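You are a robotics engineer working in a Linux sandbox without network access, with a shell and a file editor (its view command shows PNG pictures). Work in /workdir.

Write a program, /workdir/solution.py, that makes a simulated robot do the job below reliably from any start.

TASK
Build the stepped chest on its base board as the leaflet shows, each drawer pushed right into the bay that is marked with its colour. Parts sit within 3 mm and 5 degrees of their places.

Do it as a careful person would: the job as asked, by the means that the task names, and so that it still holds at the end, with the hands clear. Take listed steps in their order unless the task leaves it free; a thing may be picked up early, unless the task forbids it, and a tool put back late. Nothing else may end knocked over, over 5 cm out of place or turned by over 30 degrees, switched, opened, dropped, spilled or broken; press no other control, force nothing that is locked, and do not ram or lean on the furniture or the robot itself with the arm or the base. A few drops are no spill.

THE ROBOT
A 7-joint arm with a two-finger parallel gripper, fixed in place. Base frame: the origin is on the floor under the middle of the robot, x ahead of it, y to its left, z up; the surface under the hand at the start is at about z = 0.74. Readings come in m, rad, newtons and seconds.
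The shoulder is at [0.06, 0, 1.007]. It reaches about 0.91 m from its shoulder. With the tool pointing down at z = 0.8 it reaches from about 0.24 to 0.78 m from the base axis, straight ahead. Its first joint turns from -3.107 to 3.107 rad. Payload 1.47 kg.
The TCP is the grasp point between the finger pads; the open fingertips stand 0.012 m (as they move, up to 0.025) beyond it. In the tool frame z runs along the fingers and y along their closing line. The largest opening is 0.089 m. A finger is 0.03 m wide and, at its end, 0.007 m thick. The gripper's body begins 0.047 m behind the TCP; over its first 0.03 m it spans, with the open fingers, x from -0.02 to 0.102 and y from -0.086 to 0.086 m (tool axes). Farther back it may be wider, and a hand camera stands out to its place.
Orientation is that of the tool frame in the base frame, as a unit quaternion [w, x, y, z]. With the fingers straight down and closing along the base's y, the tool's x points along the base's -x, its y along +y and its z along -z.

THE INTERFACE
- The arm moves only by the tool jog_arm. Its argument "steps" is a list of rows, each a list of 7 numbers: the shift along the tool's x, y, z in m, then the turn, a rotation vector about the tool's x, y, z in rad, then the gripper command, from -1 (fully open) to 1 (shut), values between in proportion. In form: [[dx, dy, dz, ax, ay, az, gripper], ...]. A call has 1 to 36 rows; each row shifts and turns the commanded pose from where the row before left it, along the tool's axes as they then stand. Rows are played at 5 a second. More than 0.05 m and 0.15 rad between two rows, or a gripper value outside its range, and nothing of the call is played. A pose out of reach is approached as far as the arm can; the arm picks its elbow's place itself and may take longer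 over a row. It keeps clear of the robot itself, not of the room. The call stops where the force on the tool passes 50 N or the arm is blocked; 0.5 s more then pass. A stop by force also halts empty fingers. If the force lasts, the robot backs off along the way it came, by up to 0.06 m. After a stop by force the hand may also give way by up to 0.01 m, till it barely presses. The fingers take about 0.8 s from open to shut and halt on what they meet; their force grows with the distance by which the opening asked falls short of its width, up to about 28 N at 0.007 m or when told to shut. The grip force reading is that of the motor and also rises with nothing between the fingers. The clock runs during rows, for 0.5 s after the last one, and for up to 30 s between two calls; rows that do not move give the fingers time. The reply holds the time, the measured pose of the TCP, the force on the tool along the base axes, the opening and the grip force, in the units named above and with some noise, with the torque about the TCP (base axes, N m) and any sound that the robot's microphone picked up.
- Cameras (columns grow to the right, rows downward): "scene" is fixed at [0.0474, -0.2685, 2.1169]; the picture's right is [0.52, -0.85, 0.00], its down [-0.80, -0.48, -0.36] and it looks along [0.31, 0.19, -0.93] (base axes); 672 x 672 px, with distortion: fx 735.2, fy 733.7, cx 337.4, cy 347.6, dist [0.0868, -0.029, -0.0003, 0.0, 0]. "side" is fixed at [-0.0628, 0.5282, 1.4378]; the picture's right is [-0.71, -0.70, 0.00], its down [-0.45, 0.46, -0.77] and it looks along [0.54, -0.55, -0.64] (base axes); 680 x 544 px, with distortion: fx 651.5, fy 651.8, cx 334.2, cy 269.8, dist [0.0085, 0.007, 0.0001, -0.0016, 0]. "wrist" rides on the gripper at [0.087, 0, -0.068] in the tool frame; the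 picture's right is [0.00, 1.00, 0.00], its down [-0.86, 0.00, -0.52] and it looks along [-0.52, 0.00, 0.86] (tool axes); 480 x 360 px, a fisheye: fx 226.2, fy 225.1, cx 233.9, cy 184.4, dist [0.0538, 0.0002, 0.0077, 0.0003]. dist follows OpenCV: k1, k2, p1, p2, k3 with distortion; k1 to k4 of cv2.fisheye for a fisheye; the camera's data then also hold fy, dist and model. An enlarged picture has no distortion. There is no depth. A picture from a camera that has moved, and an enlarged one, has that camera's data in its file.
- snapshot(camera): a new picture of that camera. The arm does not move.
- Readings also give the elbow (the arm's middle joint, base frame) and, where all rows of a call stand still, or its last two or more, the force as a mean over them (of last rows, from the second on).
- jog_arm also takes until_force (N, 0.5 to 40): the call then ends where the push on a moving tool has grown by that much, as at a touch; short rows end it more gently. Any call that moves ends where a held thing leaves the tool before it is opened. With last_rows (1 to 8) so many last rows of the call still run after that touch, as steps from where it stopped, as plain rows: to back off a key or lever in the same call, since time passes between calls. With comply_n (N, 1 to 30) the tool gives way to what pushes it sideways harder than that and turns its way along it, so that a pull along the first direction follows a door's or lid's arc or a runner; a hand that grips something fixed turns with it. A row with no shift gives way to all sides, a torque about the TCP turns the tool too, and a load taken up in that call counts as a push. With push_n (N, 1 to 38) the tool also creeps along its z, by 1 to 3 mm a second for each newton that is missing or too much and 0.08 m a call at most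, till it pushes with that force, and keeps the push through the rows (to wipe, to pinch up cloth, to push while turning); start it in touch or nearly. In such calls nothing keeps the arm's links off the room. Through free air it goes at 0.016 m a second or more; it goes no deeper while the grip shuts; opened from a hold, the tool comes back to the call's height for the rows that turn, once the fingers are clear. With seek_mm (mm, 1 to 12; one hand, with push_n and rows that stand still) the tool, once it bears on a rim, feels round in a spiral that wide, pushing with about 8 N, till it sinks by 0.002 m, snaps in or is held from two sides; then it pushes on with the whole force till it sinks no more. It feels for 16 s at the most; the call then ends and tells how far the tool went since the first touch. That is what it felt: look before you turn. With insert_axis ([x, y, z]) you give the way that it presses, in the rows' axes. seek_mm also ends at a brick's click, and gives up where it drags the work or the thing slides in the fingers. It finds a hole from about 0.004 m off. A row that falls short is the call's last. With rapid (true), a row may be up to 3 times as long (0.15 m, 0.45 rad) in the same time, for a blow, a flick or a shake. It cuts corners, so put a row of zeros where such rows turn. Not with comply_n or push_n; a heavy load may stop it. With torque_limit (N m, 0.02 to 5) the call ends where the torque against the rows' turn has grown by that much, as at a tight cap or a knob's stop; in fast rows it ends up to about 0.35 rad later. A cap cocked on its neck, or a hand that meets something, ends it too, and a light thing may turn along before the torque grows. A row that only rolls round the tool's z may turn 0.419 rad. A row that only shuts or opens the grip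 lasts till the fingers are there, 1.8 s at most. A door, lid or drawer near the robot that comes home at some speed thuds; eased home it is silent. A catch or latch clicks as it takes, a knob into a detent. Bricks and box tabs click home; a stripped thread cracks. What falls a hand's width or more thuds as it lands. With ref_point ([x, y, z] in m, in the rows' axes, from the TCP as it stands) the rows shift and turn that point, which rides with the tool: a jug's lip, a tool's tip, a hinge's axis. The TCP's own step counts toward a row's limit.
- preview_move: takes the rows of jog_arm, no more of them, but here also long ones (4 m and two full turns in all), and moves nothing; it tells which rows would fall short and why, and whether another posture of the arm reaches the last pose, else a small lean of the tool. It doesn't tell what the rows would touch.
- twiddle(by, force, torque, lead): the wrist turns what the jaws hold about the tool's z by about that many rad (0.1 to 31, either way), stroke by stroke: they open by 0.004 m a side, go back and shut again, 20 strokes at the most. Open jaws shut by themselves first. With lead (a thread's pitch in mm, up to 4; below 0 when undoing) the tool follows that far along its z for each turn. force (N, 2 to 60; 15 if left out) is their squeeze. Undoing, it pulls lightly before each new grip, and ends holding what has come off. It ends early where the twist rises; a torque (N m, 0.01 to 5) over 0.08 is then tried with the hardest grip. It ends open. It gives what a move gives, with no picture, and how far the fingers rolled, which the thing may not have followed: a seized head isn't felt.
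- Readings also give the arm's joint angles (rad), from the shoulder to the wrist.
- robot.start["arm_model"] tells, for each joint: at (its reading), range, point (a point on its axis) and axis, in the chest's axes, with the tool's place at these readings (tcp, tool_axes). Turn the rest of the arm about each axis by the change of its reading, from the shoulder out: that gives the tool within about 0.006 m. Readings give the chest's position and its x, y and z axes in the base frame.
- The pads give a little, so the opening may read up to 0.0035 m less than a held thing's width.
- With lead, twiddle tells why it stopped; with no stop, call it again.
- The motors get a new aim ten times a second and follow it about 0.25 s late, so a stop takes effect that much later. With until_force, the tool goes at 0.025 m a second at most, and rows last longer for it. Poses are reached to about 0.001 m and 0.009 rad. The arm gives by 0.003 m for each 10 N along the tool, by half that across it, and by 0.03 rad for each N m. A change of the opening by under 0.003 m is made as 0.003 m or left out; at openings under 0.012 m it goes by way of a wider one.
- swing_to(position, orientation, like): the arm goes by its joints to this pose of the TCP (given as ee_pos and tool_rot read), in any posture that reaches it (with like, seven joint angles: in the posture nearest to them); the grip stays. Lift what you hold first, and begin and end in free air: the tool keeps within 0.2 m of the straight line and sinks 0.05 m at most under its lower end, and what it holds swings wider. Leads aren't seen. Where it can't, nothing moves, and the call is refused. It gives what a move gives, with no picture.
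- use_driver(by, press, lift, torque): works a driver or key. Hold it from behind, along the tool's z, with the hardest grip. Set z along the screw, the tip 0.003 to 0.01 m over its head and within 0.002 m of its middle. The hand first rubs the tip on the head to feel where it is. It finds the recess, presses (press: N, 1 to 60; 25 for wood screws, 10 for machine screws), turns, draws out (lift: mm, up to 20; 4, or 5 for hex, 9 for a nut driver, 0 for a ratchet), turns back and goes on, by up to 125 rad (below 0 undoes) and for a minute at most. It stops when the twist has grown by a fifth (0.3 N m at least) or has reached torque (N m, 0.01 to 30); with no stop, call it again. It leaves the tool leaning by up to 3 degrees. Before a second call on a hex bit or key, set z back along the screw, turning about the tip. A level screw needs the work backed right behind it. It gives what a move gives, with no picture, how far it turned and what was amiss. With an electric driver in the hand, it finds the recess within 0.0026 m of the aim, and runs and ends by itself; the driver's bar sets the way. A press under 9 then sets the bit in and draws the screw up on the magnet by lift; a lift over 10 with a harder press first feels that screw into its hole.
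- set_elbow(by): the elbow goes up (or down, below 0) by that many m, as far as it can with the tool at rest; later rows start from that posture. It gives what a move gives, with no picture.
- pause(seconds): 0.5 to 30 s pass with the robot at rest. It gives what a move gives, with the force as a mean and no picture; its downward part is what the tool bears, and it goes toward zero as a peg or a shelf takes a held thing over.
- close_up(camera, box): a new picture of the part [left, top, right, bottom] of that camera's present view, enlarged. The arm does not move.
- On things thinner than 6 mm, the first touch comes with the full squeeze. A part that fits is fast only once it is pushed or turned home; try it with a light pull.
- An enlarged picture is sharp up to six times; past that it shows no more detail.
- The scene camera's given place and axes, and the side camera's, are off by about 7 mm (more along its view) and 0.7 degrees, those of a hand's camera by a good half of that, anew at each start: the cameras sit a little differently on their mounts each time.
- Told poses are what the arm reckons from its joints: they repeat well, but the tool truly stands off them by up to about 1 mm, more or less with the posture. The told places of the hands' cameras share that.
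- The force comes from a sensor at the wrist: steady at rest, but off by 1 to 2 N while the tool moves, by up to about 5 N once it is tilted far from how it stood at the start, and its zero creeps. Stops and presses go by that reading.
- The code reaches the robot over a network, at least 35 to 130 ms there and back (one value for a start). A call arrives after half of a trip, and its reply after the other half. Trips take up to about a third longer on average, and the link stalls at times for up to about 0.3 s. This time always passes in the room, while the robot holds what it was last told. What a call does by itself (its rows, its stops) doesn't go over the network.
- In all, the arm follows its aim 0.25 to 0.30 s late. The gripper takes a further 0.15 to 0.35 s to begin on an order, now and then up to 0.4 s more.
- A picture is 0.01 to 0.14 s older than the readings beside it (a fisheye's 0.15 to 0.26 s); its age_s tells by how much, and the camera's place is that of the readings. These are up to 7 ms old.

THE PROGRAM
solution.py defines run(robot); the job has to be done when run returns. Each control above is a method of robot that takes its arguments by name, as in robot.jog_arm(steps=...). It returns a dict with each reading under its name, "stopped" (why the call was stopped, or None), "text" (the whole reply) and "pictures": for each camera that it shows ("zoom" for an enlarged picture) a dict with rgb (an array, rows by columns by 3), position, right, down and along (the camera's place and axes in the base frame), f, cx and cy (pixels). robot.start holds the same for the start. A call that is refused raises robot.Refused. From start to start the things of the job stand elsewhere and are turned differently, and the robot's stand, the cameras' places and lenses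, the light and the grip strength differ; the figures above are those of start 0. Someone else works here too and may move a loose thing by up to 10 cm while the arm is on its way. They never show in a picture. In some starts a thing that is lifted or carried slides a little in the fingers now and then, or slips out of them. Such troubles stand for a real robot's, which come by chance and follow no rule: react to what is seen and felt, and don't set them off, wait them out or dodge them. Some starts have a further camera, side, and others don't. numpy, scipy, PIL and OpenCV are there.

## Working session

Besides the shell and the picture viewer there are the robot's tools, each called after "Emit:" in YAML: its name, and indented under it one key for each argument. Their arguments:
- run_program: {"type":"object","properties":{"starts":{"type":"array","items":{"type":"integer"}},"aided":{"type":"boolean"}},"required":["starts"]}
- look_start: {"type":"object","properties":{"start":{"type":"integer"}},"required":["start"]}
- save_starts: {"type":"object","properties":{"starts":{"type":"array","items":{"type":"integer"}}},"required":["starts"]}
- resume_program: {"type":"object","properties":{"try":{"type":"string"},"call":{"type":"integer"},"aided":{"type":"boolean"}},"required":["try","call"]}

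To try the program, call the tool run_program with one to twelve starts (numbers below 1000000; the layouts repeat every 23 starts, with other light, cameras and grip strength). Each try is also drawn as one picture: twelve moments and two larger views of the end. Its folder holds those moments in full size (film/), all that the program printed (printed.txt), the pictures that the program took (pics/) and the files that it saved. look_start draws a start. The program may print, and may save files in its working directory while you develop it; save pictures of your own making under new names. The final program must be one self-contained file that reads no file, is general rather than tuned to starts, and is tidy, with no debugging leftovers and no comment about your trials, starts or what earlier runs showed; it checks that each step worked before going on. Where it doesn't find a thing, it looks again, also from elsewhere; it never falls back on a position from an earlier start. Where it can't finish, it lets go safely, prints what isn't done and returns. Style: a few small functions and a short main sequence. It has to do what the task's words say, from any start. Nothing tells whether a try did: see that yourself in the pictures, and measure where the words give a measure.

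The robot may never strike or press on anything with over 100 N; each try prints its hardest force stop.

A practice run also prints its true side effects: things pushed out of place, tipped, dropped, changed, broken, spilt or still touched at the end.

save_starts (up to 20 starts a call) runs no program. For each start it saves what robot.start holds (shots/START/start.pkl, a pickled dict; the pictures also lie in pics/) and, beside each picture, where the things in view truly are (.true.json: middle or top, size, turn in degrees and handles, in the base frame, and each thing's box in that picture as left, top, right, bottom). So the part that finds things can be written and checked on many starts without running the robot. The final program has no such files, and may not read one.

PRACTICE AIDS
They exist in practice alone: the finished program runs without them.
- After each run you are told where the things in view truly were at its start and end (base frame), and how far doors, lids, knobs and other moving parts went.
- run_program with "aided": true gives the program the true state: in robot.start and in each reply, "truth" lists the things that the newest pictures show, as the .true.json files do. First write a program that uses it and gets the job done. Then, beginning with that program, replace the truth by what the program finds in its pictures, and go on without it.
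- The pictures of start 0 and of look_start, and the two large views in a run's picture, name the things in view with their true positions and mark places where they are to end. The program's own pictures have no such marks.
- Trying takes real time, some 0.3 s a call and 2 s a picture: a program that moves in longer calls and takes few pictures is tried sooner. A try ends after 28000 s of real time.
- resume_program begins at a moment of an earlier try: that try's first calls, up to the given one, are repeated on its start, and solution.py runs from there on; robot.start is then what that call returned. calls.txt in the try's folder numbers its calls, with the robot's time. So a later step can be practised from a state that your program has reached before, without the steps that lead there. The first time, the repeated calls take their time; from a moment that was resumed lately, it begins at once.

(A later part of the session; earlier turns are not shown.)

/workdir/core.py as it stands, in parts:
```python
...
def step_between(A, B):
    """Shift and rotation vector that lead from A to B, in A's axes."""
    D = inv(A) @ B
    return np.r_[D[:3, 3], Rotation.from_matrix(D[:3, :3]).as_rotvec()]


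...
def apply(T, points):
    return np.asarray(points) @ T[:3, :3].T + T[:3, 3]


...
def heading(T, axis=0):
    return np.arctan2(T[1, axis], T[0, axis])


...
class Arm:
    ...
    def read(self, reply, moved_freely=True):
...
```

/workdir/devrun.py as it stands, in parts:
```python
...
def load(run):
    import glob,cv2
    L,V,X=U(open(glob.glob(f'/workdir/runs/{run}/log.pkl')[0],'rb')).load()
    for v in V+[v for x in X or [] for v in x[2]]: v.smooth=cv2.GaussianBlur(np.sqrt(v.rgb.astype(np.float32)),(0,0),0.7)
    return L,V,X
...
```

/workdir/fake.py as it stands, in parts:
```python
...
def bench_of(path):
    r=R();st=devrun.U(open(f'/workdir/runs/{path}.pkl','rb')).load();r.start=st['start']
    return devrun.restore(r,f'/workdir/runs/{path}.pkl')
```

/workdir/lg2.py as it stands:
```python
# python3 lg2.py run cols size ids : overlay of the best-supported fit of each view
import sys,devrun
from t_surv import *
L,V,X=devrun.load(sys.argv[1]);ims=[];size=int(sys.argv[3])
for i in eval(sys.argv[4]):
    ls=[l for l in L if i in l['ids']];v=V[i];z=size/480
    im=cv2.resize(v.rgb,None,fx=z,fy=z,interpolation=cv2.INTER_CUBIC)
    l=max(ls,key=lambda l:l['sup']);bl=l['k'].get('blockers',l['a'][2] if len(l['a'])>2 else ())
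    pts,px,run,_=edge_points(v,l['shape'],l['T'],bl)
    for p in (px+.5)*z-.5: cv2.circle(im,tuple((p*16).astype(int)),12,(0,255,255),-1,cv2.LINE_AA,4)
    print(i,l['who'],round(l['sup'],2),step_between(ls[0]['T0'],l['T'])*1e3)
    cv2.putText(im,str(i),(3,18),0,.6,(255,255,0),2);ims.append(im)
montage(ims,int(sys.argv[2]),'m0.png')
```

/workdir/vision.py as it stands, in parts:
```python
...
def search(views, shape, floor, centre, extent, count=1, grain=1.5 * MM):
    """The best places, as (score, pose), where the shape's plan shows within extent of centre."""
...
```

Emit:
run_program:
  starts: [10,7,23,27,28,29]

```text
start 10: the program ran to its end; ended at 515 s after 295 calls; force stops 1, the hardest at 50 N; side effects: chest back is still touched; picture: runs/033_start10/film.png
truly, at the start (base frame, m): tall end upright middle [0.741, 0.358, 0.819], turned -110.0 degrees; tall inner upright middle [0.707, 0.262, 0.819], turned -110.0 degrees; medium upright middle [0.758, 0.404, 0.797], turned -110.0 degrees; short upright middle [0.725, 0.311, 0.775], turned -110.0 degrees; tall back panel middle [0.61, -0.2, 0.807], turned -90.0 degrees; medium back panel middle [0.61, -0.13, 0.787], turned -90.0 degrees; short back panel middle [0.61, -0.27, 0.775], turned -90.0 degrees; wide top board middle [0.378, 0.487, 0.764], turned -90.0 degrees; narrow top board middle [0.379, 0.384, 0.764], turned -90.0 degrees; narrow top board middle [0.379, 0.291, 0.764], turned -90.0 degrees; crest strip middle [0.61, -0.34, 0.77], turned -90.0 degrees; blue chest drawer middle [0.497, -0.213, 0.758], turned -99.0 degrees; shelf board middle [0.499, 0.487, 0.763], turned -90.0 degrees; blue chest drawer middle [0.342, -0.001, 0.758], turned 54.0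 degrees; shelf board middle [0.499, 0.402, 0.763], turned -90.0 degrees; blue chest drawer middle [0.395, -0.346, 0.758], turned 79.0 degrees
truly, at the end (base frame, m): tall end upright middle [0.515, 0.156, 0.819], turned -90.0 degrees; tall inner upright middle [0.515, 0.097, 0.819], turned -90.0 degrees; medium upright middle [0.515, 0.04, 0.797], turned -90.0 degrees; short upright middle [0.515, -0.015, 0.775], turned -90.0 degrees; tall back panel middle [0.552, 0.128, 0.821], turned -90.0 degrees; medium back panel middle [0.552, 0.071, 0.799], turned -90.0 degrees; short back panel middle [0.425, -0.27, 0.755], turned -120.0 degrees; wide top board middle [0.378, 0.487, 0.764], turned -90.0 degrees; narrow top board middle [0.379, 0.384, 0.764], turned -90.0 degrees; narrow top board middle [0.379, 0.291, 0.764], turned -90.0 degrees; crest strip middle [0.61, -0.34, 0.77], turned -90.0 degrees; blue chest drawer middle [0.497, -0.213, 0.758], turned -99.0 degrees; shelf board middle [0.499, 0.487, 0.763], turned -90.0 degrees; blue chest drawer middle [0.342, -0.001, 0.758], turned 54.0 degrees; shelf board middle [0.499, 0.402, 0.763], turned -90.0 degrees; blue chest drawer middle [0.395, -0.346, 0.758], turned 79.0 degrees
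built 6 | short back panel: it slipped out of the fingers @210  | short back panel: the fingers did not close on it @250  | short back panel: it lies wrongly in the hand @295  ['TROUBLE there is no place to put it down'] cpu 79

start 7: the program ran to its end; ended at 1102 s after 609 calls; force stops 0; side effects: none; picture: runs/033_start7/film.png
truly, at the start (base frame, m): tall end upright middle [0.759, 0.162, 0.819], turned -80.0 degrees; tall inner upright middle [0.778, 0.062, 0.819], turned -80.0 degrees; medium upright middle [0.751, 0.209, 0.797], turned -80.0 degrees; short upright middle [0.768, 0.113, 0.775], turned -80.0 degrees; tall back panel middle [0.652, -0.364, 0.807], turned -94.0 degrees; medium back panel middle [0.657, -0.294, 0.787], turned -94.0 degrees; short back panel middle [0.648, -0.434, 0.775], turned -94.0 degrees; wide top board middle [0.389, 0.229, 0.764], turned -86.0 degrees; narrow top board middle [0.397, 0.126, 0.764], turned -86.0 degrees; narrow top board middle [0.403, 0.034, 0.764], turned -86.0 degrees; crest strip middle [0.643, -0.504, 0.77], turned -94.0 degrees; blue chest drawer middle [0.539, -0.386, 0.758], turned -85.0 degrees; shelf board middle [0.583, 0.288, 0.763], turned -75.0 degrees; blue chest drawer middle [0.43, -0.258, 0.758], turned -88.0 degrees; shelf board middle [0.605, 0.206, 0.763], turned -75.0 degrees; blue chest drawer middle [0.395, -0.493, 0.758], turned 158.0 degrees
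truly, at the end (base frame, m): tall end upright middle [0.566, 0.006, 0.819], turned -90.0 degrees; tall inner upright middle [0.566, -0.053, 0.819], turned -90.0 degrees; medium upright middle [0.566, -0.11, 0.797], turned -90.0 degrees; short upright middle [0.566, -0.165, 0.775], turned -90.0 degrees; tall back panel middle [0.603, -0.023, 0.821], turned -89.0 degrees; medium back panel middle [0.603, -0.08, 0.799], turned -90.0 degrees; short back panel middle [0.603, -0.137, 0.777], turned 90.0 degrees; wide top board middle [0.565, -0.023, 0.888], turned -90.0 degrees; narrow top board middle [0.566, -0.085, 0.844], turned -90.0 degrees; narrow top board middle [0.566, -0.142, 0.8], turned -90.0 degrees; crest strip middle [0.593, -0.022, 0.9], turned -90.0 degrees; blue chest drawer middle [0.554, -0.023, 0.776], turned -90.0 degrees; shelf board middle [0.561, -0.08, 0.799], turned -90.0 degrees; blue chest drawer middle [0.553, -0.023, 0.864], turned -90.0 degrees; shelf board middle [0.56, -0.023, 0.799], turned -90.0 degrees; blue chest drawer middle [0.553, -0.023, 0.82], turned -90.0 degrees
built 20 |  [] cpu 60

start 23: the program ran to its end; ended at 2434 s after 1490 calls; force stops 0; side effects: none; picture: runs/033_start23/film.png
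truly, at the start (base frame, m): tall end upright middle [0.686, 0.182, 0.819], turned -61.0 degrees; tall inner upright middle [0.736, 0.093, 0.819], turned -61.0 degrees; medium upright middle [0.662, 0.224, 0.797], turned -61.0 degrees; short upright middle [0.711, 0.138, 0.775], turned -61.0 degrees; tall back panel middle [0.648, -0.281, 0.807], turned -90.0 degrees; medium back panel middle [0.648, -0.212, 0.787], turned -90.0 degrees; short back panel middle [0.647, -0.351, 0.775], turned -90.0 degrees; wide top board middle [0.335, 0.253, 0.764], turned -88.0 degrees; narrow top board middle [0.338, 0.15, 0.764], turned -88.0 degrees; narrow top board middle [0.341, 0.057, 0.764], turned -88.0 degrees; crest strip middle [0.647, -0.421, 0.77], turned -90.0 degrees; blue chest drawer middle [0.496, -0.339, 0.758], turned 99.0 degrees; shelf board middle [0.458, 0.334, 0.763], turned -68.0 degrees; blue chest drawer middle [0.347, -0.231, 0.758], turned -82.0 degrees; shelf board middle [0.49, 0.255, 0.763], turned -68.0 degrees; blue chest drawer middle [0.348, -0.447, 0.758], turned -79.0 degrees
truly, at the end (base frame, m): tall end upright middle [0.516, 0.056, 0.819], turned -90.0 degrees; tall inner upright middle [0.516, -0.003, 0.819], turned -90.0 degrees; medium upright middle [0.516, -0.06, 0.797], turned -90.0 degrees; short upright middle [0.515, -0.116, 0.775], turned -90.0 degrees; tall back panel middle [0.553, 0.027, 0.821], turned -90.0 degrees; medium back panel middle [0.553, -0.03, 0.799], turned -90.0 degrees; short back panel middle [0.553, -0.088, 0.777], turned -90.0 degrees; wide top board middle [0.516, 0.027, 0.888], turned -90.0 degrees; narrow top board middle [0.516, -0.036, 0.844], turned -90.0 degrees; narrow top board middle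 [0.515, -0.092, 0.8], turned -90.0 degrees; crest strip middle [0.544, 0.026, 0.9], turned -90.0 degrees; blue chest drawer middle [0.505, 0.027, 0.776], turned -90.0 degrees; shelf board middle [0.511, 0.027, 0.799], turned -90.0 degrees; blue chest drawer middle [0.504, 0.027, 0.82], turned -90.0 degrees; shelf board middle [0.51, 0.027, 0.843], turned -90.0 degrees; blue chest drawer middle [0.505, 0.027, 0.864], turned -90.0 degrees
built 20 | tall back panel: not seen in place @161  | tall back panel: it is not where it was @197  | tall back panel: not seen in place @239  | medium back panel: not seen in place @310  | narrow top board: not seen in place @424  | narrow top board: not seen in place @483  | narrow top board: the arm found no way there @640  | narrow top board: not seen in place @809  | left bay drawer: it is not where it was @1226 [] cpu 199

start 27: the program ran to its end; ended at 1637 s after 1022 calls; force stops 0; side effects: none; picture: runs/033_start27/film.png
truly, at the start (base frame, m): tall end upright middle [0.724, 0.332, 0.819], turned -102.0 degrees; tall inner upright middle [0.704, 0.232, 0.819], turned -102.0 degrees; medium upright middle [0.734, 0.379, 0.797], turned -102.0 degrees; short upright middle [0.714, 0.283, 0.775], turned -102.0 degrees; tall back panel middle [0.668, -0.298, 0.807], turned -90.0 degrees; medium back panel middle [0.669, -0.228, 0.787], turned -90.0 degrees; short back panel middle [0.668, -0.368, 0.775], turned -90.0 degrees; wide top board middle [0.373, 0.389, 0.764], turned -81.0 degrees; narrow top board middle [0.389, 0.287, 0.764], turned -81.0 degrees; narrow top board middle [0.403, 0.195, 0.764], turned -81.0 degrees; crest strip middle [0.668, -0.438, 0.77], turned -90.0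 degrees; blue chest drawer middle [0.549, -0.27, 0.758], turned -78.0 degrees; shelf board middle [0.582, 0.393, 0.763], turned -106.0 degrees; blue chest drawer middle [0.412, -0.121, 0.758], turned -75.0 degrees; shelf board middle [0.558, 0.312, 0.763], turned -106.0 degrees; blue chest drawer middle [0.434, -0.404, 0.758], turned -73.0 degrees
truly, at the end (base frame, m): tall end upright middle [0.566, 0.106, 0.819], turned -90.0 degrees; tall inner upright middle [0.566, 0.047, 0.819], turned -90.0 degrees; medium upright middle [0.566, -0.01, 0.797], turned -90.0 degrees; short upright middle [0.566, -0.065, 0.775], turned -90.0 degrees; tall back panel middle [0.603, 0.078, 0.821], turned -90.0 degrees; medium back panel middle [0.603, 0.02, 0.799], turned -90.0 degrees; short back panel middle [0.603, -0.037, 0.777], turned -90.0 degrees; wide top board middle [0.566, 0.077, 0.888], turned -90.0 degrees; narrow top board middle [0.566, 0.015, 0.844], turned -90.0 degrees; narrow top board middle [0.566, -0.042, 0.8], turned -90.0 degrees; crest strip middle [0.594, 0.078, 0.9], turned -90.0 degrees; blue chest drawer middle [0.555, 0.077, 0.776], turned -90.0 degrees; shelf board middle [0.56, 0.02, 0.799], turned -90.0 degrees; blue chest drawer middle [0.554, 0.078, 0.82], turned -90.0 degrees; shelf board middle [0.561, 0.078, 0.799], turned -90.0 degrees; blue chest drawer middle [0.554, 0.077, 0.864], turned -90.0 degrees
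built 20 | tall inner upright: it slipped out of the fingers @93 w | tall inner upright: it did not go in @203  | tall back panel: it did not go in @383  | tall back panel: the arm did not arrive (out of reach) @419  | medium back panel: it is not where it was @528  | short back panel: it slipped out of the fingers @592  [] cpu 134

start 28: the program ran to its end; ended at 1028 s after 574 calls; force stops 0; side effects: none; picture: runs/033_start28/film.png
truly, at the start (base frame, m): tall end upright middle [0.662, 0.192, 0.819], turned -61.0 degrees; tall inner upright middle [0.712, 0.103, 0.819], turned -61.0 degrees; medium upright middle [0.639, 0.234, 0.797], turned -61.0 degrees; short upright middle [0.687, 0.148, 0.775], turned -61.0 degrees; tall back panel middle [0.604, -0.389, 0.807], turned -89.0 degrees; medium back panel middle [0.603, -0.319, 0.787], turned -89.0 degrees; short back panel middle [0.605, -0.459, 0.775], turned -89.0 degrees; wide top board middle [0.374, 0.235, 0.764], turned -100.0 degrees; narrow top board middle [0.357, 0.133, 0.764], turned -100.0 degrees; narrow top board middle [0.342, 0.042, 0.764], turned -100.0 degrees; crest strip middle [0.605, -0.529, 0.77], turned -89.0 degrees; blue chest drawer middle [0.489, -0.367, 0.758], turned -105.0 degrees; shelf board middle [0.481, 0.332, 0.763], turned -78.0 degrees; blue chest drawer middle [0.355, -0.236, 0.758], turned 173.0 degrees; shelf board middle [0.498, 0.249, 0.763], turned -78.0 degrees; blue chest drawer middle [0.376, -0.477, 0.758], turned 16.0 degrees
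truly, at the end (base frame, m): tall end upright middle [0.516, 0.005, 0.819], turned -90.0 degrees; tall inner upright middle [0.516, -0.054, 0.819], turned -90.0 degrees; medium upright middle [0.516, -0.111, 0.797], turned -90.0 degrees; short upright middle [0.516, -0.166, 0.775], turned -90.0 degrees; tall back panel middle [0.553, -0.024, 0.821], turned -90.0 degrees; medium back panel middle [0.553, -0.081, 0.799], turned -90.0 degrees; short back panel middle [0.553, -0.138, 0.777], turned 90.0 degrees; wide top board middle [0.516, -0.024, 0.888], turned -90.0 degrees; narrow top board middle [0.516, -0.143, 0.8], turned -90.0 degrees; narrow top board middle [0.516, -0.086, 0.844], turned -90.0 degrees; crest strip middle [0.544, -0.024, 0.9], turned -91.0 degrees; blue chest drawer middle [0.505, -0.024, 0.864], turned -90.0 degrees; shelf board middle [0.511, -0.024, 0.843], turned -90.0 degrees; blue chest drawer middle [0.505, -0.024, 0.82], turned -90.0 degrees; shelf board middle [0.511, -0.081, 0.799], turned -90.0 degrees; blue chest drawer middle [0.505, -0.024, 0.776], turned -90.0 degrees
built 20 |  [] cpu 57

start 29: the program ran to its end; ended at 1403 s after 812 calls; force stops 0; side effects: none; picture: runs/033_start29/film.png
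truly, at the start (base frame, m): tall end upright middle [0.665, 0.326, 0.819], turned -88.0 degrees; tall inner upright middle [0.669, 0.224, 0.819], turned -88.0 degrees; medium upright middle [0.663, 0.374, 0.797], turned -88.0 degrees; short upright middle [0.667, 0.276, 0.775], turned -88.0 degrees; tall back panel middle [0.656, -0.316, 0.807], turned -94.0 degrees; medium back panel middle [0.661, -0.246, 0.787], turned -94.0 degrees; short back panel middle [0.651, -0.386, 0.775], turned -94.0 degrees; wide top board middle [0.408, 0.421, 0.764], turned -88.0 degrees; narrow top board middle [0.411, 0.317, 0.764], turned -88.0 degrees; narrow top board middle [0.415, 0.225, 0.764], turned -88.0 degrees; crest strip middle [0.647, -0.456, 0.77], turned -94.0 degrees; blue chest drawer middle [0.541, -0.318, 0.758], turned -90.0 degrees; shelf board middle [0.518, 0.378, 0.763], turned -80.0 degrees; blue chest drawer middle [0.411, -0.175, 0.758], turned 135.0 degrees; shelf board middle [0.533, 0.294, 0.763], turned -80.0 degrees; blue chest drawer middle [0.445, -0.474, 0.758], turned 18.0 degrees
truly, at the end (base frame, m): tall end upright middle [0.565, 0.056, 0.819], turned -90.0 degrees; tall inner upright middle [0.566, -0.003, 0.819], turned -90.0 degrees; medium upright middle [0.566, -0.06, 0.797], turned -90.0 degrees; short upright middle [0.566, -0.115, 0.775], turned -90.0 degrees; tall back panel middle [0.603, 0.027, 0.821], turned -90.0 degrees; medium back panel middle [0.603, -0.029, 0.799], turned -90.0 degrees; short back panel middle [0.603, -0.087, 0.777], turned -90.0 degrees; wide top board middle [0.565, 0.027, 0.888], turned -90.0 degrees; narrow top board middle [0.566, -0.035, 0.844], turned -90.0 degrees; narrow top board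 middle [0.566, -0.092, 0.8], turned -90.0 degrees; crest strip middle [0.593, 0.027, 0.9], turned -89.0 degrees; blue chest drawer middle [0.555, 0.028, 0.776], turned -90.0 degrees; shelf board middle [0.56, 0.027, 0.799], turned -90.0 degrees; blue chest drawer middle [0.554, 0.028, 0.864], turned -90.0 degrees; shelf board middle [0.561, 0.027, 0.843], turned -90.0 degrees; blue chest drawer middle [0.554, 0.028, 0.82], turned -90.0 degrees
built 20 | left bay drawer: it is not where it was @484  | right bay drawer: it slipped out of the fingers @615  | crest strip: it did not go in @752  [] cpu 108
```

```bash
cd /workdir; echo == 10; cat runs/033_start10/dbg.txt | cut -c1-900 | tail -n 9; awk '$1>=240' runs/033_start10/trace.txt | grep -v look_around | cut -c1-230 | sed 's/ q[-0-9. ]* w/ w/'
```

```text
== 10
medium ba 0.92 c19h0 held 0.86 SLID 0.93 [ 0.3  0.5  0.5 -0.4 -2.8 -6.5] held 0.95 left 6.2 ok 0.99 0.3  cp6@199 v48
short bac 0.82 c20h0 
!! short back panel: it slipped out of the fingers @210 w0.0 [254.  85.  84.] hunt0 0.79 exam 0.82 0.86 0.74 0.82 0.82 0.80 [325.  40. -16.] [0.02, -1.0, 0.01] 
  restage w53 lean 0.02 0.01 to [340. -90. -16.] [ 0. -1.  0.] @243 short bac 0.86 w-23.4 
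!! short back panel: the fingers did not close on it @250 w29.2 [326.  45.   9.] hunt1 0.89 exam 0.85 0.90 0.82 0.89 0.84 0.85 [322.  41. -16.] [-0.0, -1.0, 0.0] 
  restage w53 lean 0.00 0.00 to [340. -90. -16.] [ 0. -1.  0.] @283 short bac 0.77 c9h20 held 0.85 SLID 0.92 [ 0.7 -2.8  2.8 37.7 -3.2 -9.6] room -5.5 
!! short back panel: it lies wrongly in the hand @295 w52.8 [336. -95.  17.] TROUBLE there is no place to put it down
cpx@ 295
cpu 79
244 swing_to grip/travel/swing p[ 548.  -253.4 1070.2] w88.8 F[-0.9 -0.1  0.2]  
245 jog_arm grip/travel/dropping p[ 553.3 -256.3  920. ] w64.8 F[-0.5 -0.2  0. ]  
246 jog_arm grip/travel/dropping p[ 557.4 -257.3  814. ] w64.8 F[-0.7 -0.2  0.1]  
248 jog_arm take/grip/dropping p[ 557.1 -257.4  794.8] w64.8 F[-0.6 -0.1  0. ]  
249 jog_arm fit_panel/take/grip p[ 557.2 -257.   764.2] w64.8 F[-0.5  0.1  0.2]  
250 jog_arm take/grip/set_opening p[ 559.  -256.3  768.5] w29.2 F[0.  1.8 5.4] stopped in row 1: the force on the tool passed its limit at 50 N (the readings are from after the stop); the comma
251 jog_arm fit/back_off/set_opening p[ 557.3 -259.3  767.8] w38.0 F[-1.4 -1.7  5.6]  
252 jog_arm run/fit/back_off p[ 556.8 -257.3  794.1] w37.2 F[-0.7 -0.2  0. ]  
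284 swing_to grip/travel/swing p[ 547.8 -249.1 1070. ] w88.4 F[-0.8 -0.2 -0.2]  
285 jog_arm grip/travel/dropping p[ 548.3 -248.9  919.6] w64.4 F[-0.8 -0.5  0.3]  
286 jog_arm grip/travel/dropping p[ 548.4 -248.7  813.6] w64.4 F[-1.  -0.1  0.1]  
288 jog_arm take/grip/dropping p[ 548.3 -249.   793.6] w64.4 F[-0.5 -0.2  0. ]  
289 jog_arm fit_panel/take/grip p[ 548.6 -249.2  763.3] w64.4 F[-0.7 -0.1  0.2]  
290 jog_arm take/grip/set_opening p[ 548.7 -249.2  763.5] w52.8 F[-0.6 -0.1  0.1]  
291 jog_arm take/grip/dropping p[ 548.2 -248.9  794.1] w52.8 F[-0.7 -0.2 -0.1]  
293 jog_arm insert/carry/dropping p[ 418.4 -266.5  776.5] w52.8 F[-0.6  0.   0.2]  
```

```bash
cd /workdir; echo == 23; head -n 24 runs/033_start23/dbg.txt | cut -c1-700
```

```text
== 23
  rack 0.90 0.94 0.79 0.88  rack 0.70 0.90 0.53 0.73  lacks [] spots 27
cp0@46
tall end  0.89 c13h0 held 0.86 held 0.82 ok 0.83 0.5  cp1@67 v17
tall inne 0.77 c15h0 held 0.85 held 0.78 ok 0.83 0.6  cp2@88 v22
medium up 0.77 c21h40 held 0.86 held 0.87 ok 0.77 1.2  cp3@112 v27
short upr 0.77 c20h20 held 0.89 held 0.93 ok 0.86 1.1  cp4@138 v32
tall back 0.69 c21h60 held 0.93 held 0.96 ok 0.60 0.5 
!! tall back panel: not seen in place @161   hunt0 0.91 exam 0.86 0.81 0.80 0.86 0.62 0.69 [-56.  39.  64.] [0.0, -0.02, 1.0] tall back 0.47 
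!! tall back panel: it is not where it was @197 w15.9 [-54.  35. 185.] tall back 0.66 c5h100 held 0.90 held 0.96 left 2.4 ok 0.46 0.7 
!! tall back panel: not seen in place @239   hunt2 0.64 exam 0.44 0.46 0.46 0.53 0.47 0.44 [-60. -24. 128.] [-0.01, -1.0, -0.05] exam 0.85 0.94 0.94 0.85 0.57 0.59 [-57.  38.  63.] [0.0, -0.0, -1.0]  cp5@287 v58
medium ba 0.78 c18h0 held 0.90 held 0.81 SLID 0.88 [ 0.3  0.8  0.9  9.3  3.5 -5.6] again held 0.89 ok 0.34 0.8 
!! medium back panel: not seen in place @310   hunt3 0.87 exam 0.88 0.94 0.69 0.89 0.46 0.58 [ 4. 36. 38.] [-0.02, 0.0, -1.0] medium ba 0.67 c5h120 held 0.56 SLID 0.97 [ -6.    0.6   4.8   5.3  52.9 -12.6] held 0.88 SLID 0.97 [  0.3   0.2  -0.4   1.6 -32.9  -0.6] left 2.8 ok 0.63 1.3  cp6@368 v74
short bac 0.67 c19h0 held 0.82 SLID 0.92 [ 0.5  0.4  0.9  6.8 -0.6 -9.8] held 0.92 ok 0.78 1.6  cp7@393 v79
narrow to 1.00 c21h80 held 0.91 SLID 0.99 [  0.6  -0.2   0.4 -13.9  -0.8   8.1] held 0.98 ok 0.70 2.8 
!! narrow top board: not seen in place @424   hunt4 0.90 exam 0.96 0.97 0.73 0.72 0.96 0.96 [62.  1. 46.] [0.16, -0.0, 0.99] narrow to 0.98 c17h80 held 1.00 held 0.87 SLID 0.97 [  0.    0.    0.6 -17.2   0.6  -3.4] ok 0.50 1.2 
!! narrow top board: not seen in place @483   hunt5 0.47 exam 0.16 0.20 0.08 0.04 0.65 0.29 [63.  1. 50.] [0.0, 0.0, 1.0] 
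  drag [120.   0.   0.] gone narrow top board hunt6 0.94 exam 0.87 0.87 0.63 0.65 0.87 0.87 [61. 61. 26.] [-0.0, 0.9, -0.44] hunt7 0.90 exam 0.98 0.98 0.66 0.65 0.98 0.98 [62. -0. 42.] [-0.0, 0.0, 1.0] 
  drag [-120.    0.    0.] hunt8 0.94 exam 0.99 0.98 0.64 0.64 0.99 0.99 [62. -2. 42.] [0.0, -0.0, 1.0] 
  restage w58 lean 0.60 0.60 to [-179. -176.    6.] [-0. -0.  1.] @620 narrow to 0.91 carry high 
!! narrow top board: the arm found no way there @640 w58.1 [-30. -15. 363.] carry high held 0.93 SLID 1.00 [  -0.     4.    -7.5 -142.7    0.9    0.3] held 0.99 exam 0.17 0.17 0.12 0.14 0.18 0.19 [-18. 151.   6.] [-0.05, -0.58, 0.81] gone narrow top board hunt9 0.89 exam 0.99 0.96 0.57 0.60 1.00 0.99 [-17. 168. -13.] [-0.0, -0.0, 1.0] hunt10 0.89 exam 0.93 0.93 0.62 0.62 0.93 0.93 [62. 76. 15.] [0.0, -0.63, 0.77] 
  restage w58 lean 0.40 0.29 to [-179. -176.    6.] [-0. -0.  1.] @739 narrow to 0.95 c43h40long held 1.00 held 1.00 left 1.4 [-1.  0.  0.] exam 0.97 0.95 0.57 0.60 0.97 0.98 [-180. -176.    6.] [-0.0, -0.0, 1.0] narrow to 1.00 c21h80 held 0.89 SLID 1.00 [ -0.4  -0.5   0.3  -4.5  -3.7 -13.9] held 0.99 ok 0.76 3.3 
!! narrow top board: not seen in place @809   hunt11 0.87 exam 0.99 0.97 0.71 0.73 0.99 0.99 [62.  0. 47.] [0.15, 0.0, 0.99] 
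  drag [120.   0.   0.] hunt12 0.67 exam 0.61 0.67 0.85 0.84 0.61 0.61 [63. -1. 42.] [-0.0, -0.0, 1.0] 
  drag [120.   0.   0.] hunt13 0.82 exam 0.88 0.87 0.62 0.62 0.88 0.87 [62.  1. 42.] [-0.0, -0.0, 1.0] 
```

```bash
cd /workdir; python3 - <<'E'
import devrun,fake
from skills import *
for r in ['033_start10','033_start23','033_start27','033_start28','033_start29','033_start7','028_start2','028_start8','028_start9','028_start11']:
    b=fake.bench_of(r+'/cp0');print(r,b.chest[:3,3]*1e3,round(heading(b.chest)*1e3+1570.8,1),step_between(np.eye(4),b.eye.error)*1e3)
L,V,X=devrun.load('033_start23')
print([(l['ids'][0],l['who'][:6]) for k,l in enumerate(L) if len(l['ids'])==1 and 30<l['ids'][0]<125 and (k==0 or L[k-1]['ids']!=l['ids'])])
E
awk '$1>=400 && $1<=424' runs/033_start23/trace.txt | cut -c1-150 | sed 's/ q[-0-9. ]* w/ w/'
```

```text
033_start10 [514.1  69.7 759. ] -1.4 [-0.2  0.2 -0.9  0.9 -4.1  7.4]
033_start23 [515.  -30.4 758. ] -1.1 [ 4.   5.  -0.1 -1.8  3.6  1.8]
033_start27 [564.9  20.4 758.2] 0.4 [ 1.5 -1.2 -6.7 -4.   1.8 -2.1]
033_start28 [515.2 -80.7 758.3] -0.4 [-2.3  0.7  2.8  2.1 -4.5  0.3]
033_start29 [565.7 -29.7 758.2] 0.0 [ 4.3 -1.   0.8 -6.1 -4.8  7.4]
033_start7 [564.2 -80.5 758.4] -0.8 [  1.    4.6 -11.2  -4.4   6.4   5.6]
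028_start2 [514.7  69.6 758.3] -2.2 [ 1.5  0.6  2.9  5.5 12.6  3. ]
028_start8 [ 514.9 -129.8  758. ] -0.6 [-3.  -0.2  3.8 -5.5  3.   4.3]
028_start9 [514.7 -80.3 758.5] -0.7 [ 0.6  1.6  3.8 -6.8 -1.9  7.2]
028_start11 [516.2 -81.  758. ] -1.2 [ 0.6  3.4 -7.2  2.9  5.4  3.6]
[(31, 'in_pla'), (32, '<genex'), (33, 'fitted'), (34, 'measur'), (35, 'fitted'), (36, 'in_pla'), (42, '<genex'), (43, '<genex'), (44, 'fitted'), (45, 'measur'), (46, 'fitted'), (47, 'in_pla'), (58, '<genex'), (59, 'fitted'), (60, 'measur'), (61, 'fitted'), (62, 'fitted'), (63, 'in_pla'), (69, '<genex'), (70, 'fitted'), (71, 'measur'), (72, 'fitted'), (73, 'in_pla'), (74, '<genex'), (75, 'fitted'), (76, 'measur'), (77, 'fitted'), (78, 'in_pla'), (79, '<genex'), (80, 'fitted'), (81, 'measur'), (82, 'fitted'), (83, 'in_pla'), (89, '<genex'), (90, 'fitted'), (91, 'measur'), (92, 'fitted'), (93, 'in_pla'), (114, '<genex'), (115, 'fitted'), (116, 'fitted')]
400 jog_arm fit_narrow_top/take/grip p[388.3 151.8 778.2] w69.9 F[0.  0.1 0.6]  
401 jog_arm take/grip/set_opening p[388.4 151.7 778.3] w58.1 F[-0.1 -0.2  0.5]  
402 jog_arm take/grip/dropping p[388.1 151.7 802.5] w58.1 F[0.1 0.1 0. ]  
404 jog_arm insert/carry/dropping p[ 576.9 -107.9  839. ] w58.1 F[0.  0.1 0.2]  
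407 jog_arm fit_narrow_top/insert/dropping p[576.5 -93.3 835.3] w58.1 F[ 0.1 -0.1  0.2]  
408 jog_arm insert/line_up/settle p[576.1 -92.3 827.3] w58.1 F[ 0.2 -0.1  0.2]  
409 jog_arm line_up/settle/dropping p[576.5 -93.4 827.1] w58.1 F[0.1 0.  0. ]  
410 jog_arm line_up/settle/dropping p[577.2 -93.3 827.2] w58.1 F[0.  0.1 0. ]  
411 jog_arm line_up/settle/dropping p[577.1 -92.  827.1] w58.1 F[0.4 0.2 0.2]  
412 jog_arm line_up/settle/dropping p[577.1 -93.5 826.8] w58.1 F[0.1 0.3 0.2]  
413 jog_arm line_up/settle/dropping p[577.  -92.4 826.9] w58.1 F[ 0.3  0.2 -0.2]  
415 jog_arm insert/press/glide p[577.2 -92.4 821.7] w58.1 F[0.6 0.1 1.7]  
416 jog_arm insert/press/glide p[576.4 -92.4 821.6] w58.1 F[1.3 0.1 2.9]  
417 jog_arm fit_narrow_top/let_go/set_opening p[576.2 -92.7 820.4] w66.7 F[0.2 0.  0.5]  
418 jog_arm fit_narrow_top/let_go/glide p[576.7 -92.8 841. ] w66.7 F[-0.1  0.1  0.2]  
419 jog_arm try_to_fit/fit_narrow_top/dropping p[599.5 -94.6 841.2] w66.7 F[0.  0.1 0.3]  
420 jog_arm try_to_fit/fit_narrow_top/set_opening p[599.7 -95.  841.1] w24.3 F[0.1 0.  0.1]  
421 jog_arm try_to_fit/fit_narrow_top/dropping p[599.1 -94.9 819. ] w24.3 F[0.  0.  0.5]  
422 jog_arm fit/try_to_fit/fit_narrow_top p[578.3 -95.  819.4] w24.3 F[ 0.1 -0.1  0.4]  
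423 jog_arm try_to_fit/fit_narrow_top/dropping p[581.3 -94.9 863.7] w24.3 F[0.1 0.  0.2]  
```

```bash
cd /workdir; python3 lg2.py 033_start23 4 440 '[36,47,63,78,82,83,92,93]'
```

```text
36 in_place 0.6 [ 0.  -0.1  0.   3.5 -0.1 -0.7]
47 in_place 0.46 [-0.  -0.   0.2  3.2 -2.5 -4.5]
63 in_place 0.34 [-0.   0.2  0.1 -6.4 -0.2  4. ]
78 in_place 0.78 [ 0.  -1.   0.2 13.6  0.1 -1.8]
82 fitted 0.98 [-0.  -0.  -0.1  1.5  0.5 -0.2]
83 in_place 0.7 [-0.6  0.3  2.4 -1.6 -4.3 -5. ]
92 fitted 1.0 [ -0.   -0.    0.5 -12.4   0.4  -2.3]
93 in_place 0.5 [ 0.  -0.6  1.1  0.2  0.9 -1.9]
```

View /workdir/m0.png

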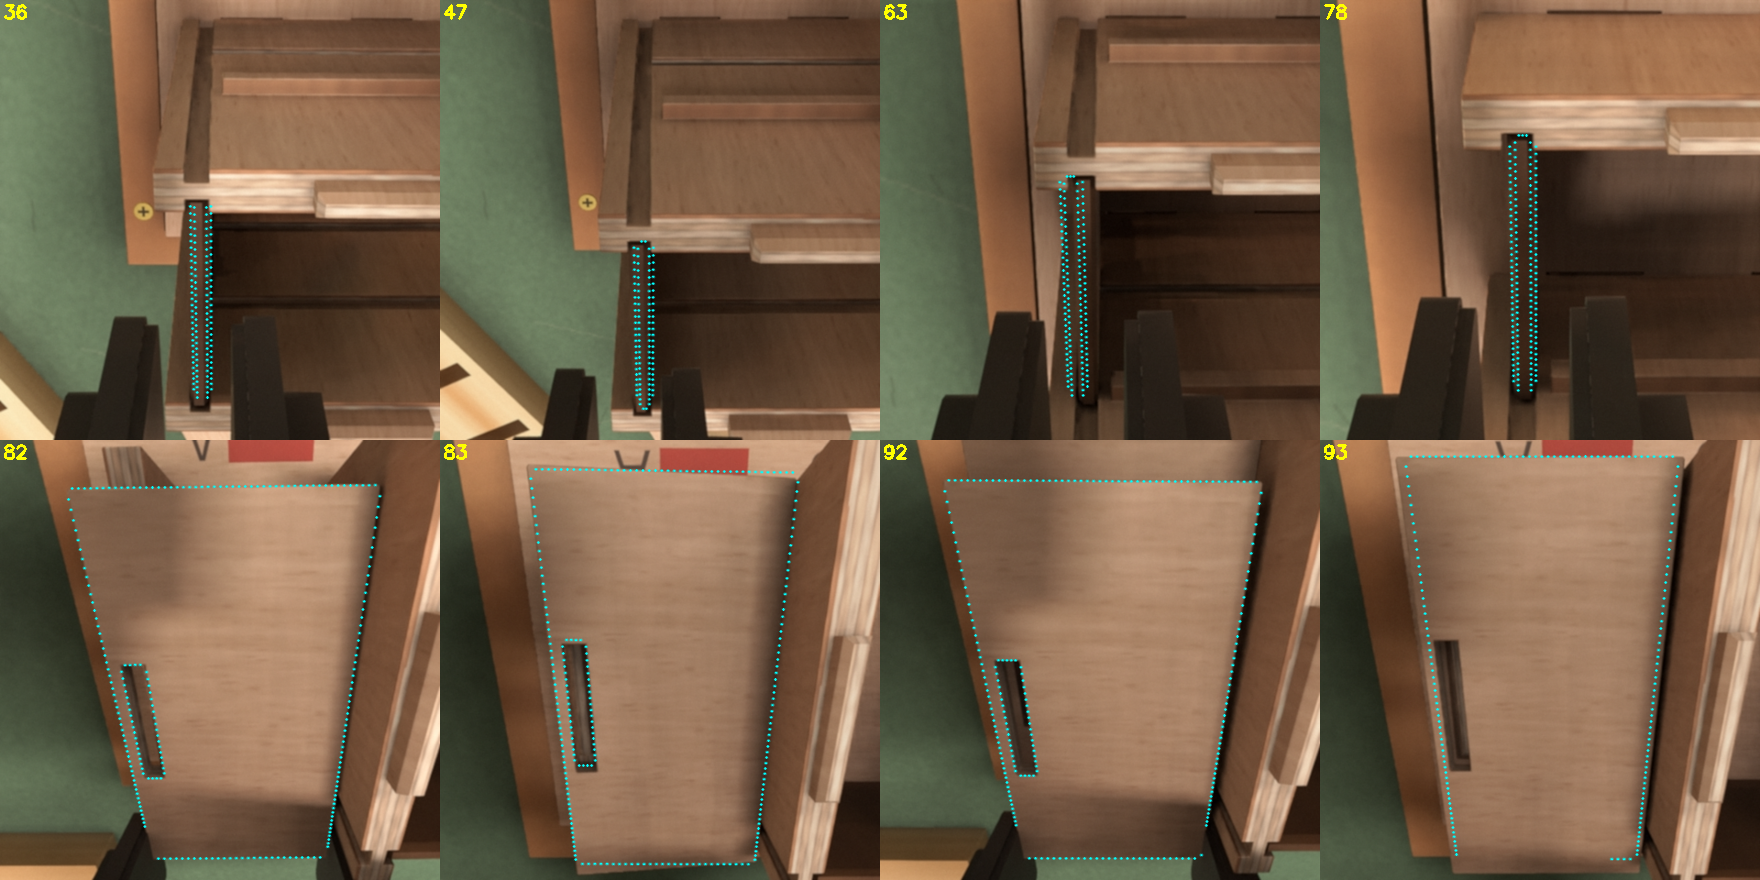

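```bash
cd /workdir; cat > t28.py <<'E'
import re,glob,fake
from skills import *
for d in sorted(glob.glob('runs/02[78]_start*')+glob.glob('runs/03[3-9]_start*')):
    try: b=fake.bench_of(d[5:]+'/cp0')
    except Exception as e: continue
    L=open(d+'/trace.txt').read().split('\n');oks=re.findall(r'narrow to [^!]*? ok (\d\.\d+)',open(d+'/dbg.txt').read());o=[]
    P=lambda l:apply(inv(b.chest),np.array(list(map(float,re.search(r' p\[(.*?)\]',l).group(1).split())))/1e3)*1e3
    F=lambda l:re.search(r'F\[(.*?)\]',l).group(1).split()
    for i,l in enumerate(L):
        if re.search(r'/fit_narrow_top p\[',l):
            p=P(l);s=P(L[i-5]);bay=57 if p[0]>30 else 0
            o.append(f"X{s[0]-bay-6.05:+.1f} Y{p[1]-61.9:+.1f} F{F(l)[0]}")
    print(d[5:],[a+' '+k for a,k in zip(o,oks+['?']*9)])
E
python3 t28.py;  echo == 27; head -n 20 runs/033_start27/dbg.txt | cut -c1-800;  grep -A1 'crest' runs/033_start29/dbg.txt | cut -c1-700
```

```text
027_start0 ['X+0.0 Y+0.5 F0.1 1.00', 'X-0.3 Y+1.0 F0. 1.00']
027_start2 ['X-0.7 Y+0.4 F0.4 1.00', 'X-0.5 Y+0.6 F0.4 0.99']
027_start5 ['X-0.8 Y-0.2 F0.6 1.00', 'X-1.1 Y+1.2 F0.6 0.97']
027_start6 ['X-1.0 Y+0.6 F0.1 1.00', 'X-0.1 Y+0.8 F-0.1 0.87']
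027_start7 ['X+0.4 Y+0.2 F0.2 1.00', 'X+0.7 Y+0.7 F0.2 1.00']
027_start8 ['X-1.0 Y+0.4 F0.1 0.75', 'X-0.9 Y-0.1 F0.2 1.00']
028_start11 ['X-0.4 Y+0.5 F0.4 1.00', 'X+0.1 Y+0.4 F0.5 1.00']
028_start2 ['X-0.6 Y+0.9 F0.2 1.00', 'X-0.9 Y+0.5 F0.3 0.98']
028_start7 ['X-0.8 Y+0.9 F0.5 1.00', 'X-1.0 Y+0.9 F0.4 0.91']
028_start8 ['X-0.4 Y-0.1 F0.4 1.00', 'X-0.4 Y-0.0 F-0.2 1.00']
028_start9 ['X-1.6 Y+0.1 F1.3 1.00', 'X-0.9 Y+0.2 F0.2 1.00']
033_start10 []
033_start23 ['X-0.8 Y+1.5 F0.1 0.70', 'X-1.0 Y+1.1 F0.6 0.50', 'X-1.0 Y+1.0 F-0.6 0.76', 'X-0.6 Y-0.1 F-0.6 1.00', 'X-0.8 Y+0.8 F-0.7 1.00']
033_start27 ['X+0.0 Y+0.6 F-0.2 1.00', 'X-0.3 Y-0.2 F0.6 1.00']
033_start28 ['X-0.1 Y+0.7 F-0.7 1.00', 'X+0.3 Y+0.8 F-0.2 1.00']
033_start29 ['X-0.2 Y-0.1 F0.2 1.00', 'X-1.5 Y+1.2 F0.3 1.00']
033_start7 ['X-0.9 Y-0.3 F1.9 0.99', 'X-1.4 Y-0.7 F1.3 1.00']
== 27
  rack 0.93 0.98 0.84 0.93  rack 0.96 0.93 0.52 0.78  lacks [] spots 22
cp0@46
tall end  0.78 c20h0 held 0.77 SLID 0.94 [ 0.6 -0.2 -0.5 -5.7 -6.5 -2.6] held 0.92 left 13.6 [-0. -0. -0.] held 0.89 held 0.89 left 13.8 [-0. -0. -0.] held 0.89 held 0.86 ok 0.98 0.7  cp1@85 v23
tall inne 0.70 
!! tall inner upright: it slipped out of the fingers @93 w0.0 [-213.  139.  168.] hunt0 0.90 exam 0.86 0.51 0.56 0.50 0.85 0.86 [-226.   68.   47.] [-0.0, 0.94, -0.35] 
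  restage w9 lean 0.80 1.13 to [-212.  138.   61.] [-0.  0.  1.] @126 tall inne 0.92 c23h20long held 0.94 held 0.95 left 18.8 [-1. -1. -2.] held 0.94 held 0.91 left 18.9 [-1. -1. -1.] held 0.94 held 0.93 left 18.9 [-1. -1. -1.] held 0.92 held 0.92 left 19.0 [-1. -1. -1.] held 0.95 held 0.95 left 18.8 [-1. -1. -1.] held 0.94 held 0.96 left 19.0 [-1. -1. -1.] 
!! tall inner upright: it did not go in @203 w8.8 [-221.   87.   91.] c6h0 held 0.93 held 0.97 exam 0.93 0.59 0.50 0.54 0.69 0.71 [-141.  151.   55.] [0.0, 0.0, 1.0] tall inne 0.76 c22h0 held 0.89 held 0.92 ok 0.89 0.5  cp2@266 v60
medium up 0.85 c27h40 held 0.72 SLID 0.86 [-0.5  0.7 -0.   8.5  3.4 -0.2] held 0.85 ok 0.87 1.4  cp3@290 v65
short upr 0.92 c24h40 held 0.87 SLID 0.96 [-0.1  1.1 -0.8  3.1 -0.5 -2.3] held 0.88 ok 0.88 1.3  cp4@312 v70
tall back 0.87 c24h60 held 0.71 SLID 0.97 [ 0.8 -0.5 -4.9 -2.2 -8.6  1.1] held 0.96 left 127.3 [-0.  1.  1.] held 0.93 held 0.96 left 127.3 [-0.  0.  1.] held 0.90 held 0.70 SLID 0.94 [ 0.8  1.1 -3.8  8.7 -6.4  0.3] again held 0.94 left 126.7 [0. 1. 0.] held 0.88 held 0.96 left 127.3 [-0.  1.  1.] held 0.77 SLID 0.93 [ -0.3  -0.9  -0.  -10.    1.8   1.8] held 0.93 left 127.3 [0. 1. 1.] held 0.96 held 0.96 left 127.3 [-0.  1.  1.] 
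!! tall back panel: it did not go in @383 w4.1 [-53.  82. 282.] carry high held 0.78 SLID 0.87 [-0.2 -0.3 -0.1 -0.1  0.1 11.1] held 0.78 SLID 0.86 [  24.9   -1.5   -4.   -15.1 -204.9  -21.4] again held 0.69 SLID 0.77 [ 0.2 -1.1 -0.2 -8.9 -2.3  5. ] again held 0.74 SLID 0.84 [  16.9   -1.     0.8   -7.3 -108.   -11.2] again left 20.9 [0. 1. 1.] held 0.73 SLID 0.79 [  8.5  -0.4   1.3  -2.9 -62.4  -3.9] 
!! tall back panel: the arm did not arrive (out of reach) @419 w4.1 [326. 101. 170.] carry high held 0.47 SLID 0.73 [  21.3    4.9   -3.4   38.4 -181.8  -14.7] held 0.54 SLID 0.68 [-10.3   3.2   3.3  28.6  92.2   8.2] SLID 0.80 [-69.5   2.5  28.4  38.3 542.2  38.4] again held 0.63 SLID 0.95 [ 10.8  -0.7   3.9  -3.8 -52.   -9. ] again held 0.89 exam 0.44 0.45 0.45 0.44 0.48 0.41 [343. -89.  46.] [0.07, -0.01, 1.0] hunt1 0.91 exam 0.96 0.88 0.89 0.95 0.96 0.96 [348. -90.  45.] [0.0, 0.0, 1.0] tall back 0.99 c30h20 held 0.95 held 0.96 ok 0.71 0.2  cp5@523 v116
medium ba 0.07 
!! medium back panel: it is not where it was @528 w16.0 [251. 104. 128.] follow 0.91 [-8.9  6.6] follow 0.55 [ -7.9 -11.4] follow 0.57 [-9.7 22.5] follow 0.53 [ -6.8 -32.3] medium ba 0.59 c21h0 held 0.96 held 0.94 ok 0.70 1.0  cp6@583 v122
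short bac 0.81 
!! short back panel: it slipped out of the fingers @592 w0.0 [385.  96.  81.] hunt3 0.70 exam 0.70 0.74 0.75 0.70 0.54 0.84 [381.  96.  18.] [0.01, 0.0, 1.0] short bac 0.83 c22h0 held 0.81 SLID 0.98 [ 2.6 -0.4 -0.7 -4.7  4.8  1.6] held 0.97 ok 0.78 1.1  cp7@649 v133
narrow to 1.00 c21h80 held 0.89 held 0.93 ok 1.00 0.9  cp8@682 v138
narrow to 1.00 c22h100 held 0.97 held 0.96 ok 1.00 0.7  cp9@719 v143
wide top  1.00 c27h0 held 0.99 held 0.99 ok 1.00 1.0  cp10@742 v148
shelf boa 1.00 c17h0 held 0.86 SLID 1.00 [  0.3  -0.2   0.1   5.6   3.5 -16.6] held 0.99 push 0.5 ok 1.00 0.4  cp11@768 v153
crest str 0.77 c34h0 held 0.87 held 0.86 SLID 0.92 [ -0.5  -0.7   0.4   3.3  -6.6 -33.4] again held 0.94 left 9.4 [ 1. -0.  0.] held 0.88 SLID 0.93 [ -0.1  -0.6   0.1 -27.8   0.2  -0.5] held 0.83 SLID 0.93 [-0.2  0.3  0.1 12.8  1.4 -5.4] left 9.6 [ 1.  0. -0.] held 0.94 held 0.85 left 9.5 [1. 0. 0.] held 0.93 held 0.85 SLID 0.92 [ -0.7  -0.    0.3  -2.2   5.  -10.5] left 9.6 [1. 0. 0.] held 0.94 held 0.87 SLID 0.95 [-0.2  0.4  0.1 14.4  2.7 -4.5] left 9.6 [ 0.  0. -0.] held 0.94 held 0.89 SLID 0.95 [-0.3  0.1  0.1  2.   1.1 -8.4] left 9.8 [ 1. -0.  0.] 
!! crest strip: it did not go in @752 w6.0 [-61.  58. 191.] c8h0 held 0.94 held 0.90 exam 0.62 0.64 0.64 0.61 0.92 0.35 [-100.  152.   -2.] [-0.01, 0.0, 1.0] crest str 0.89 c11h60 held 0.75 SLID 0.86 [  1.4   1.3   2.1   5.5  -4.8 -31.3] held 0.89 left 12.6 [1. 0. 0.] held 0.91 held 0.80 SLID 0.88 [-1.8  0.1 -2.9 -3.5 -1.2  2.4] again held 0.85 left 2.0 ok 0.82 0.9  cp20@812 v168
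cpu 108
```

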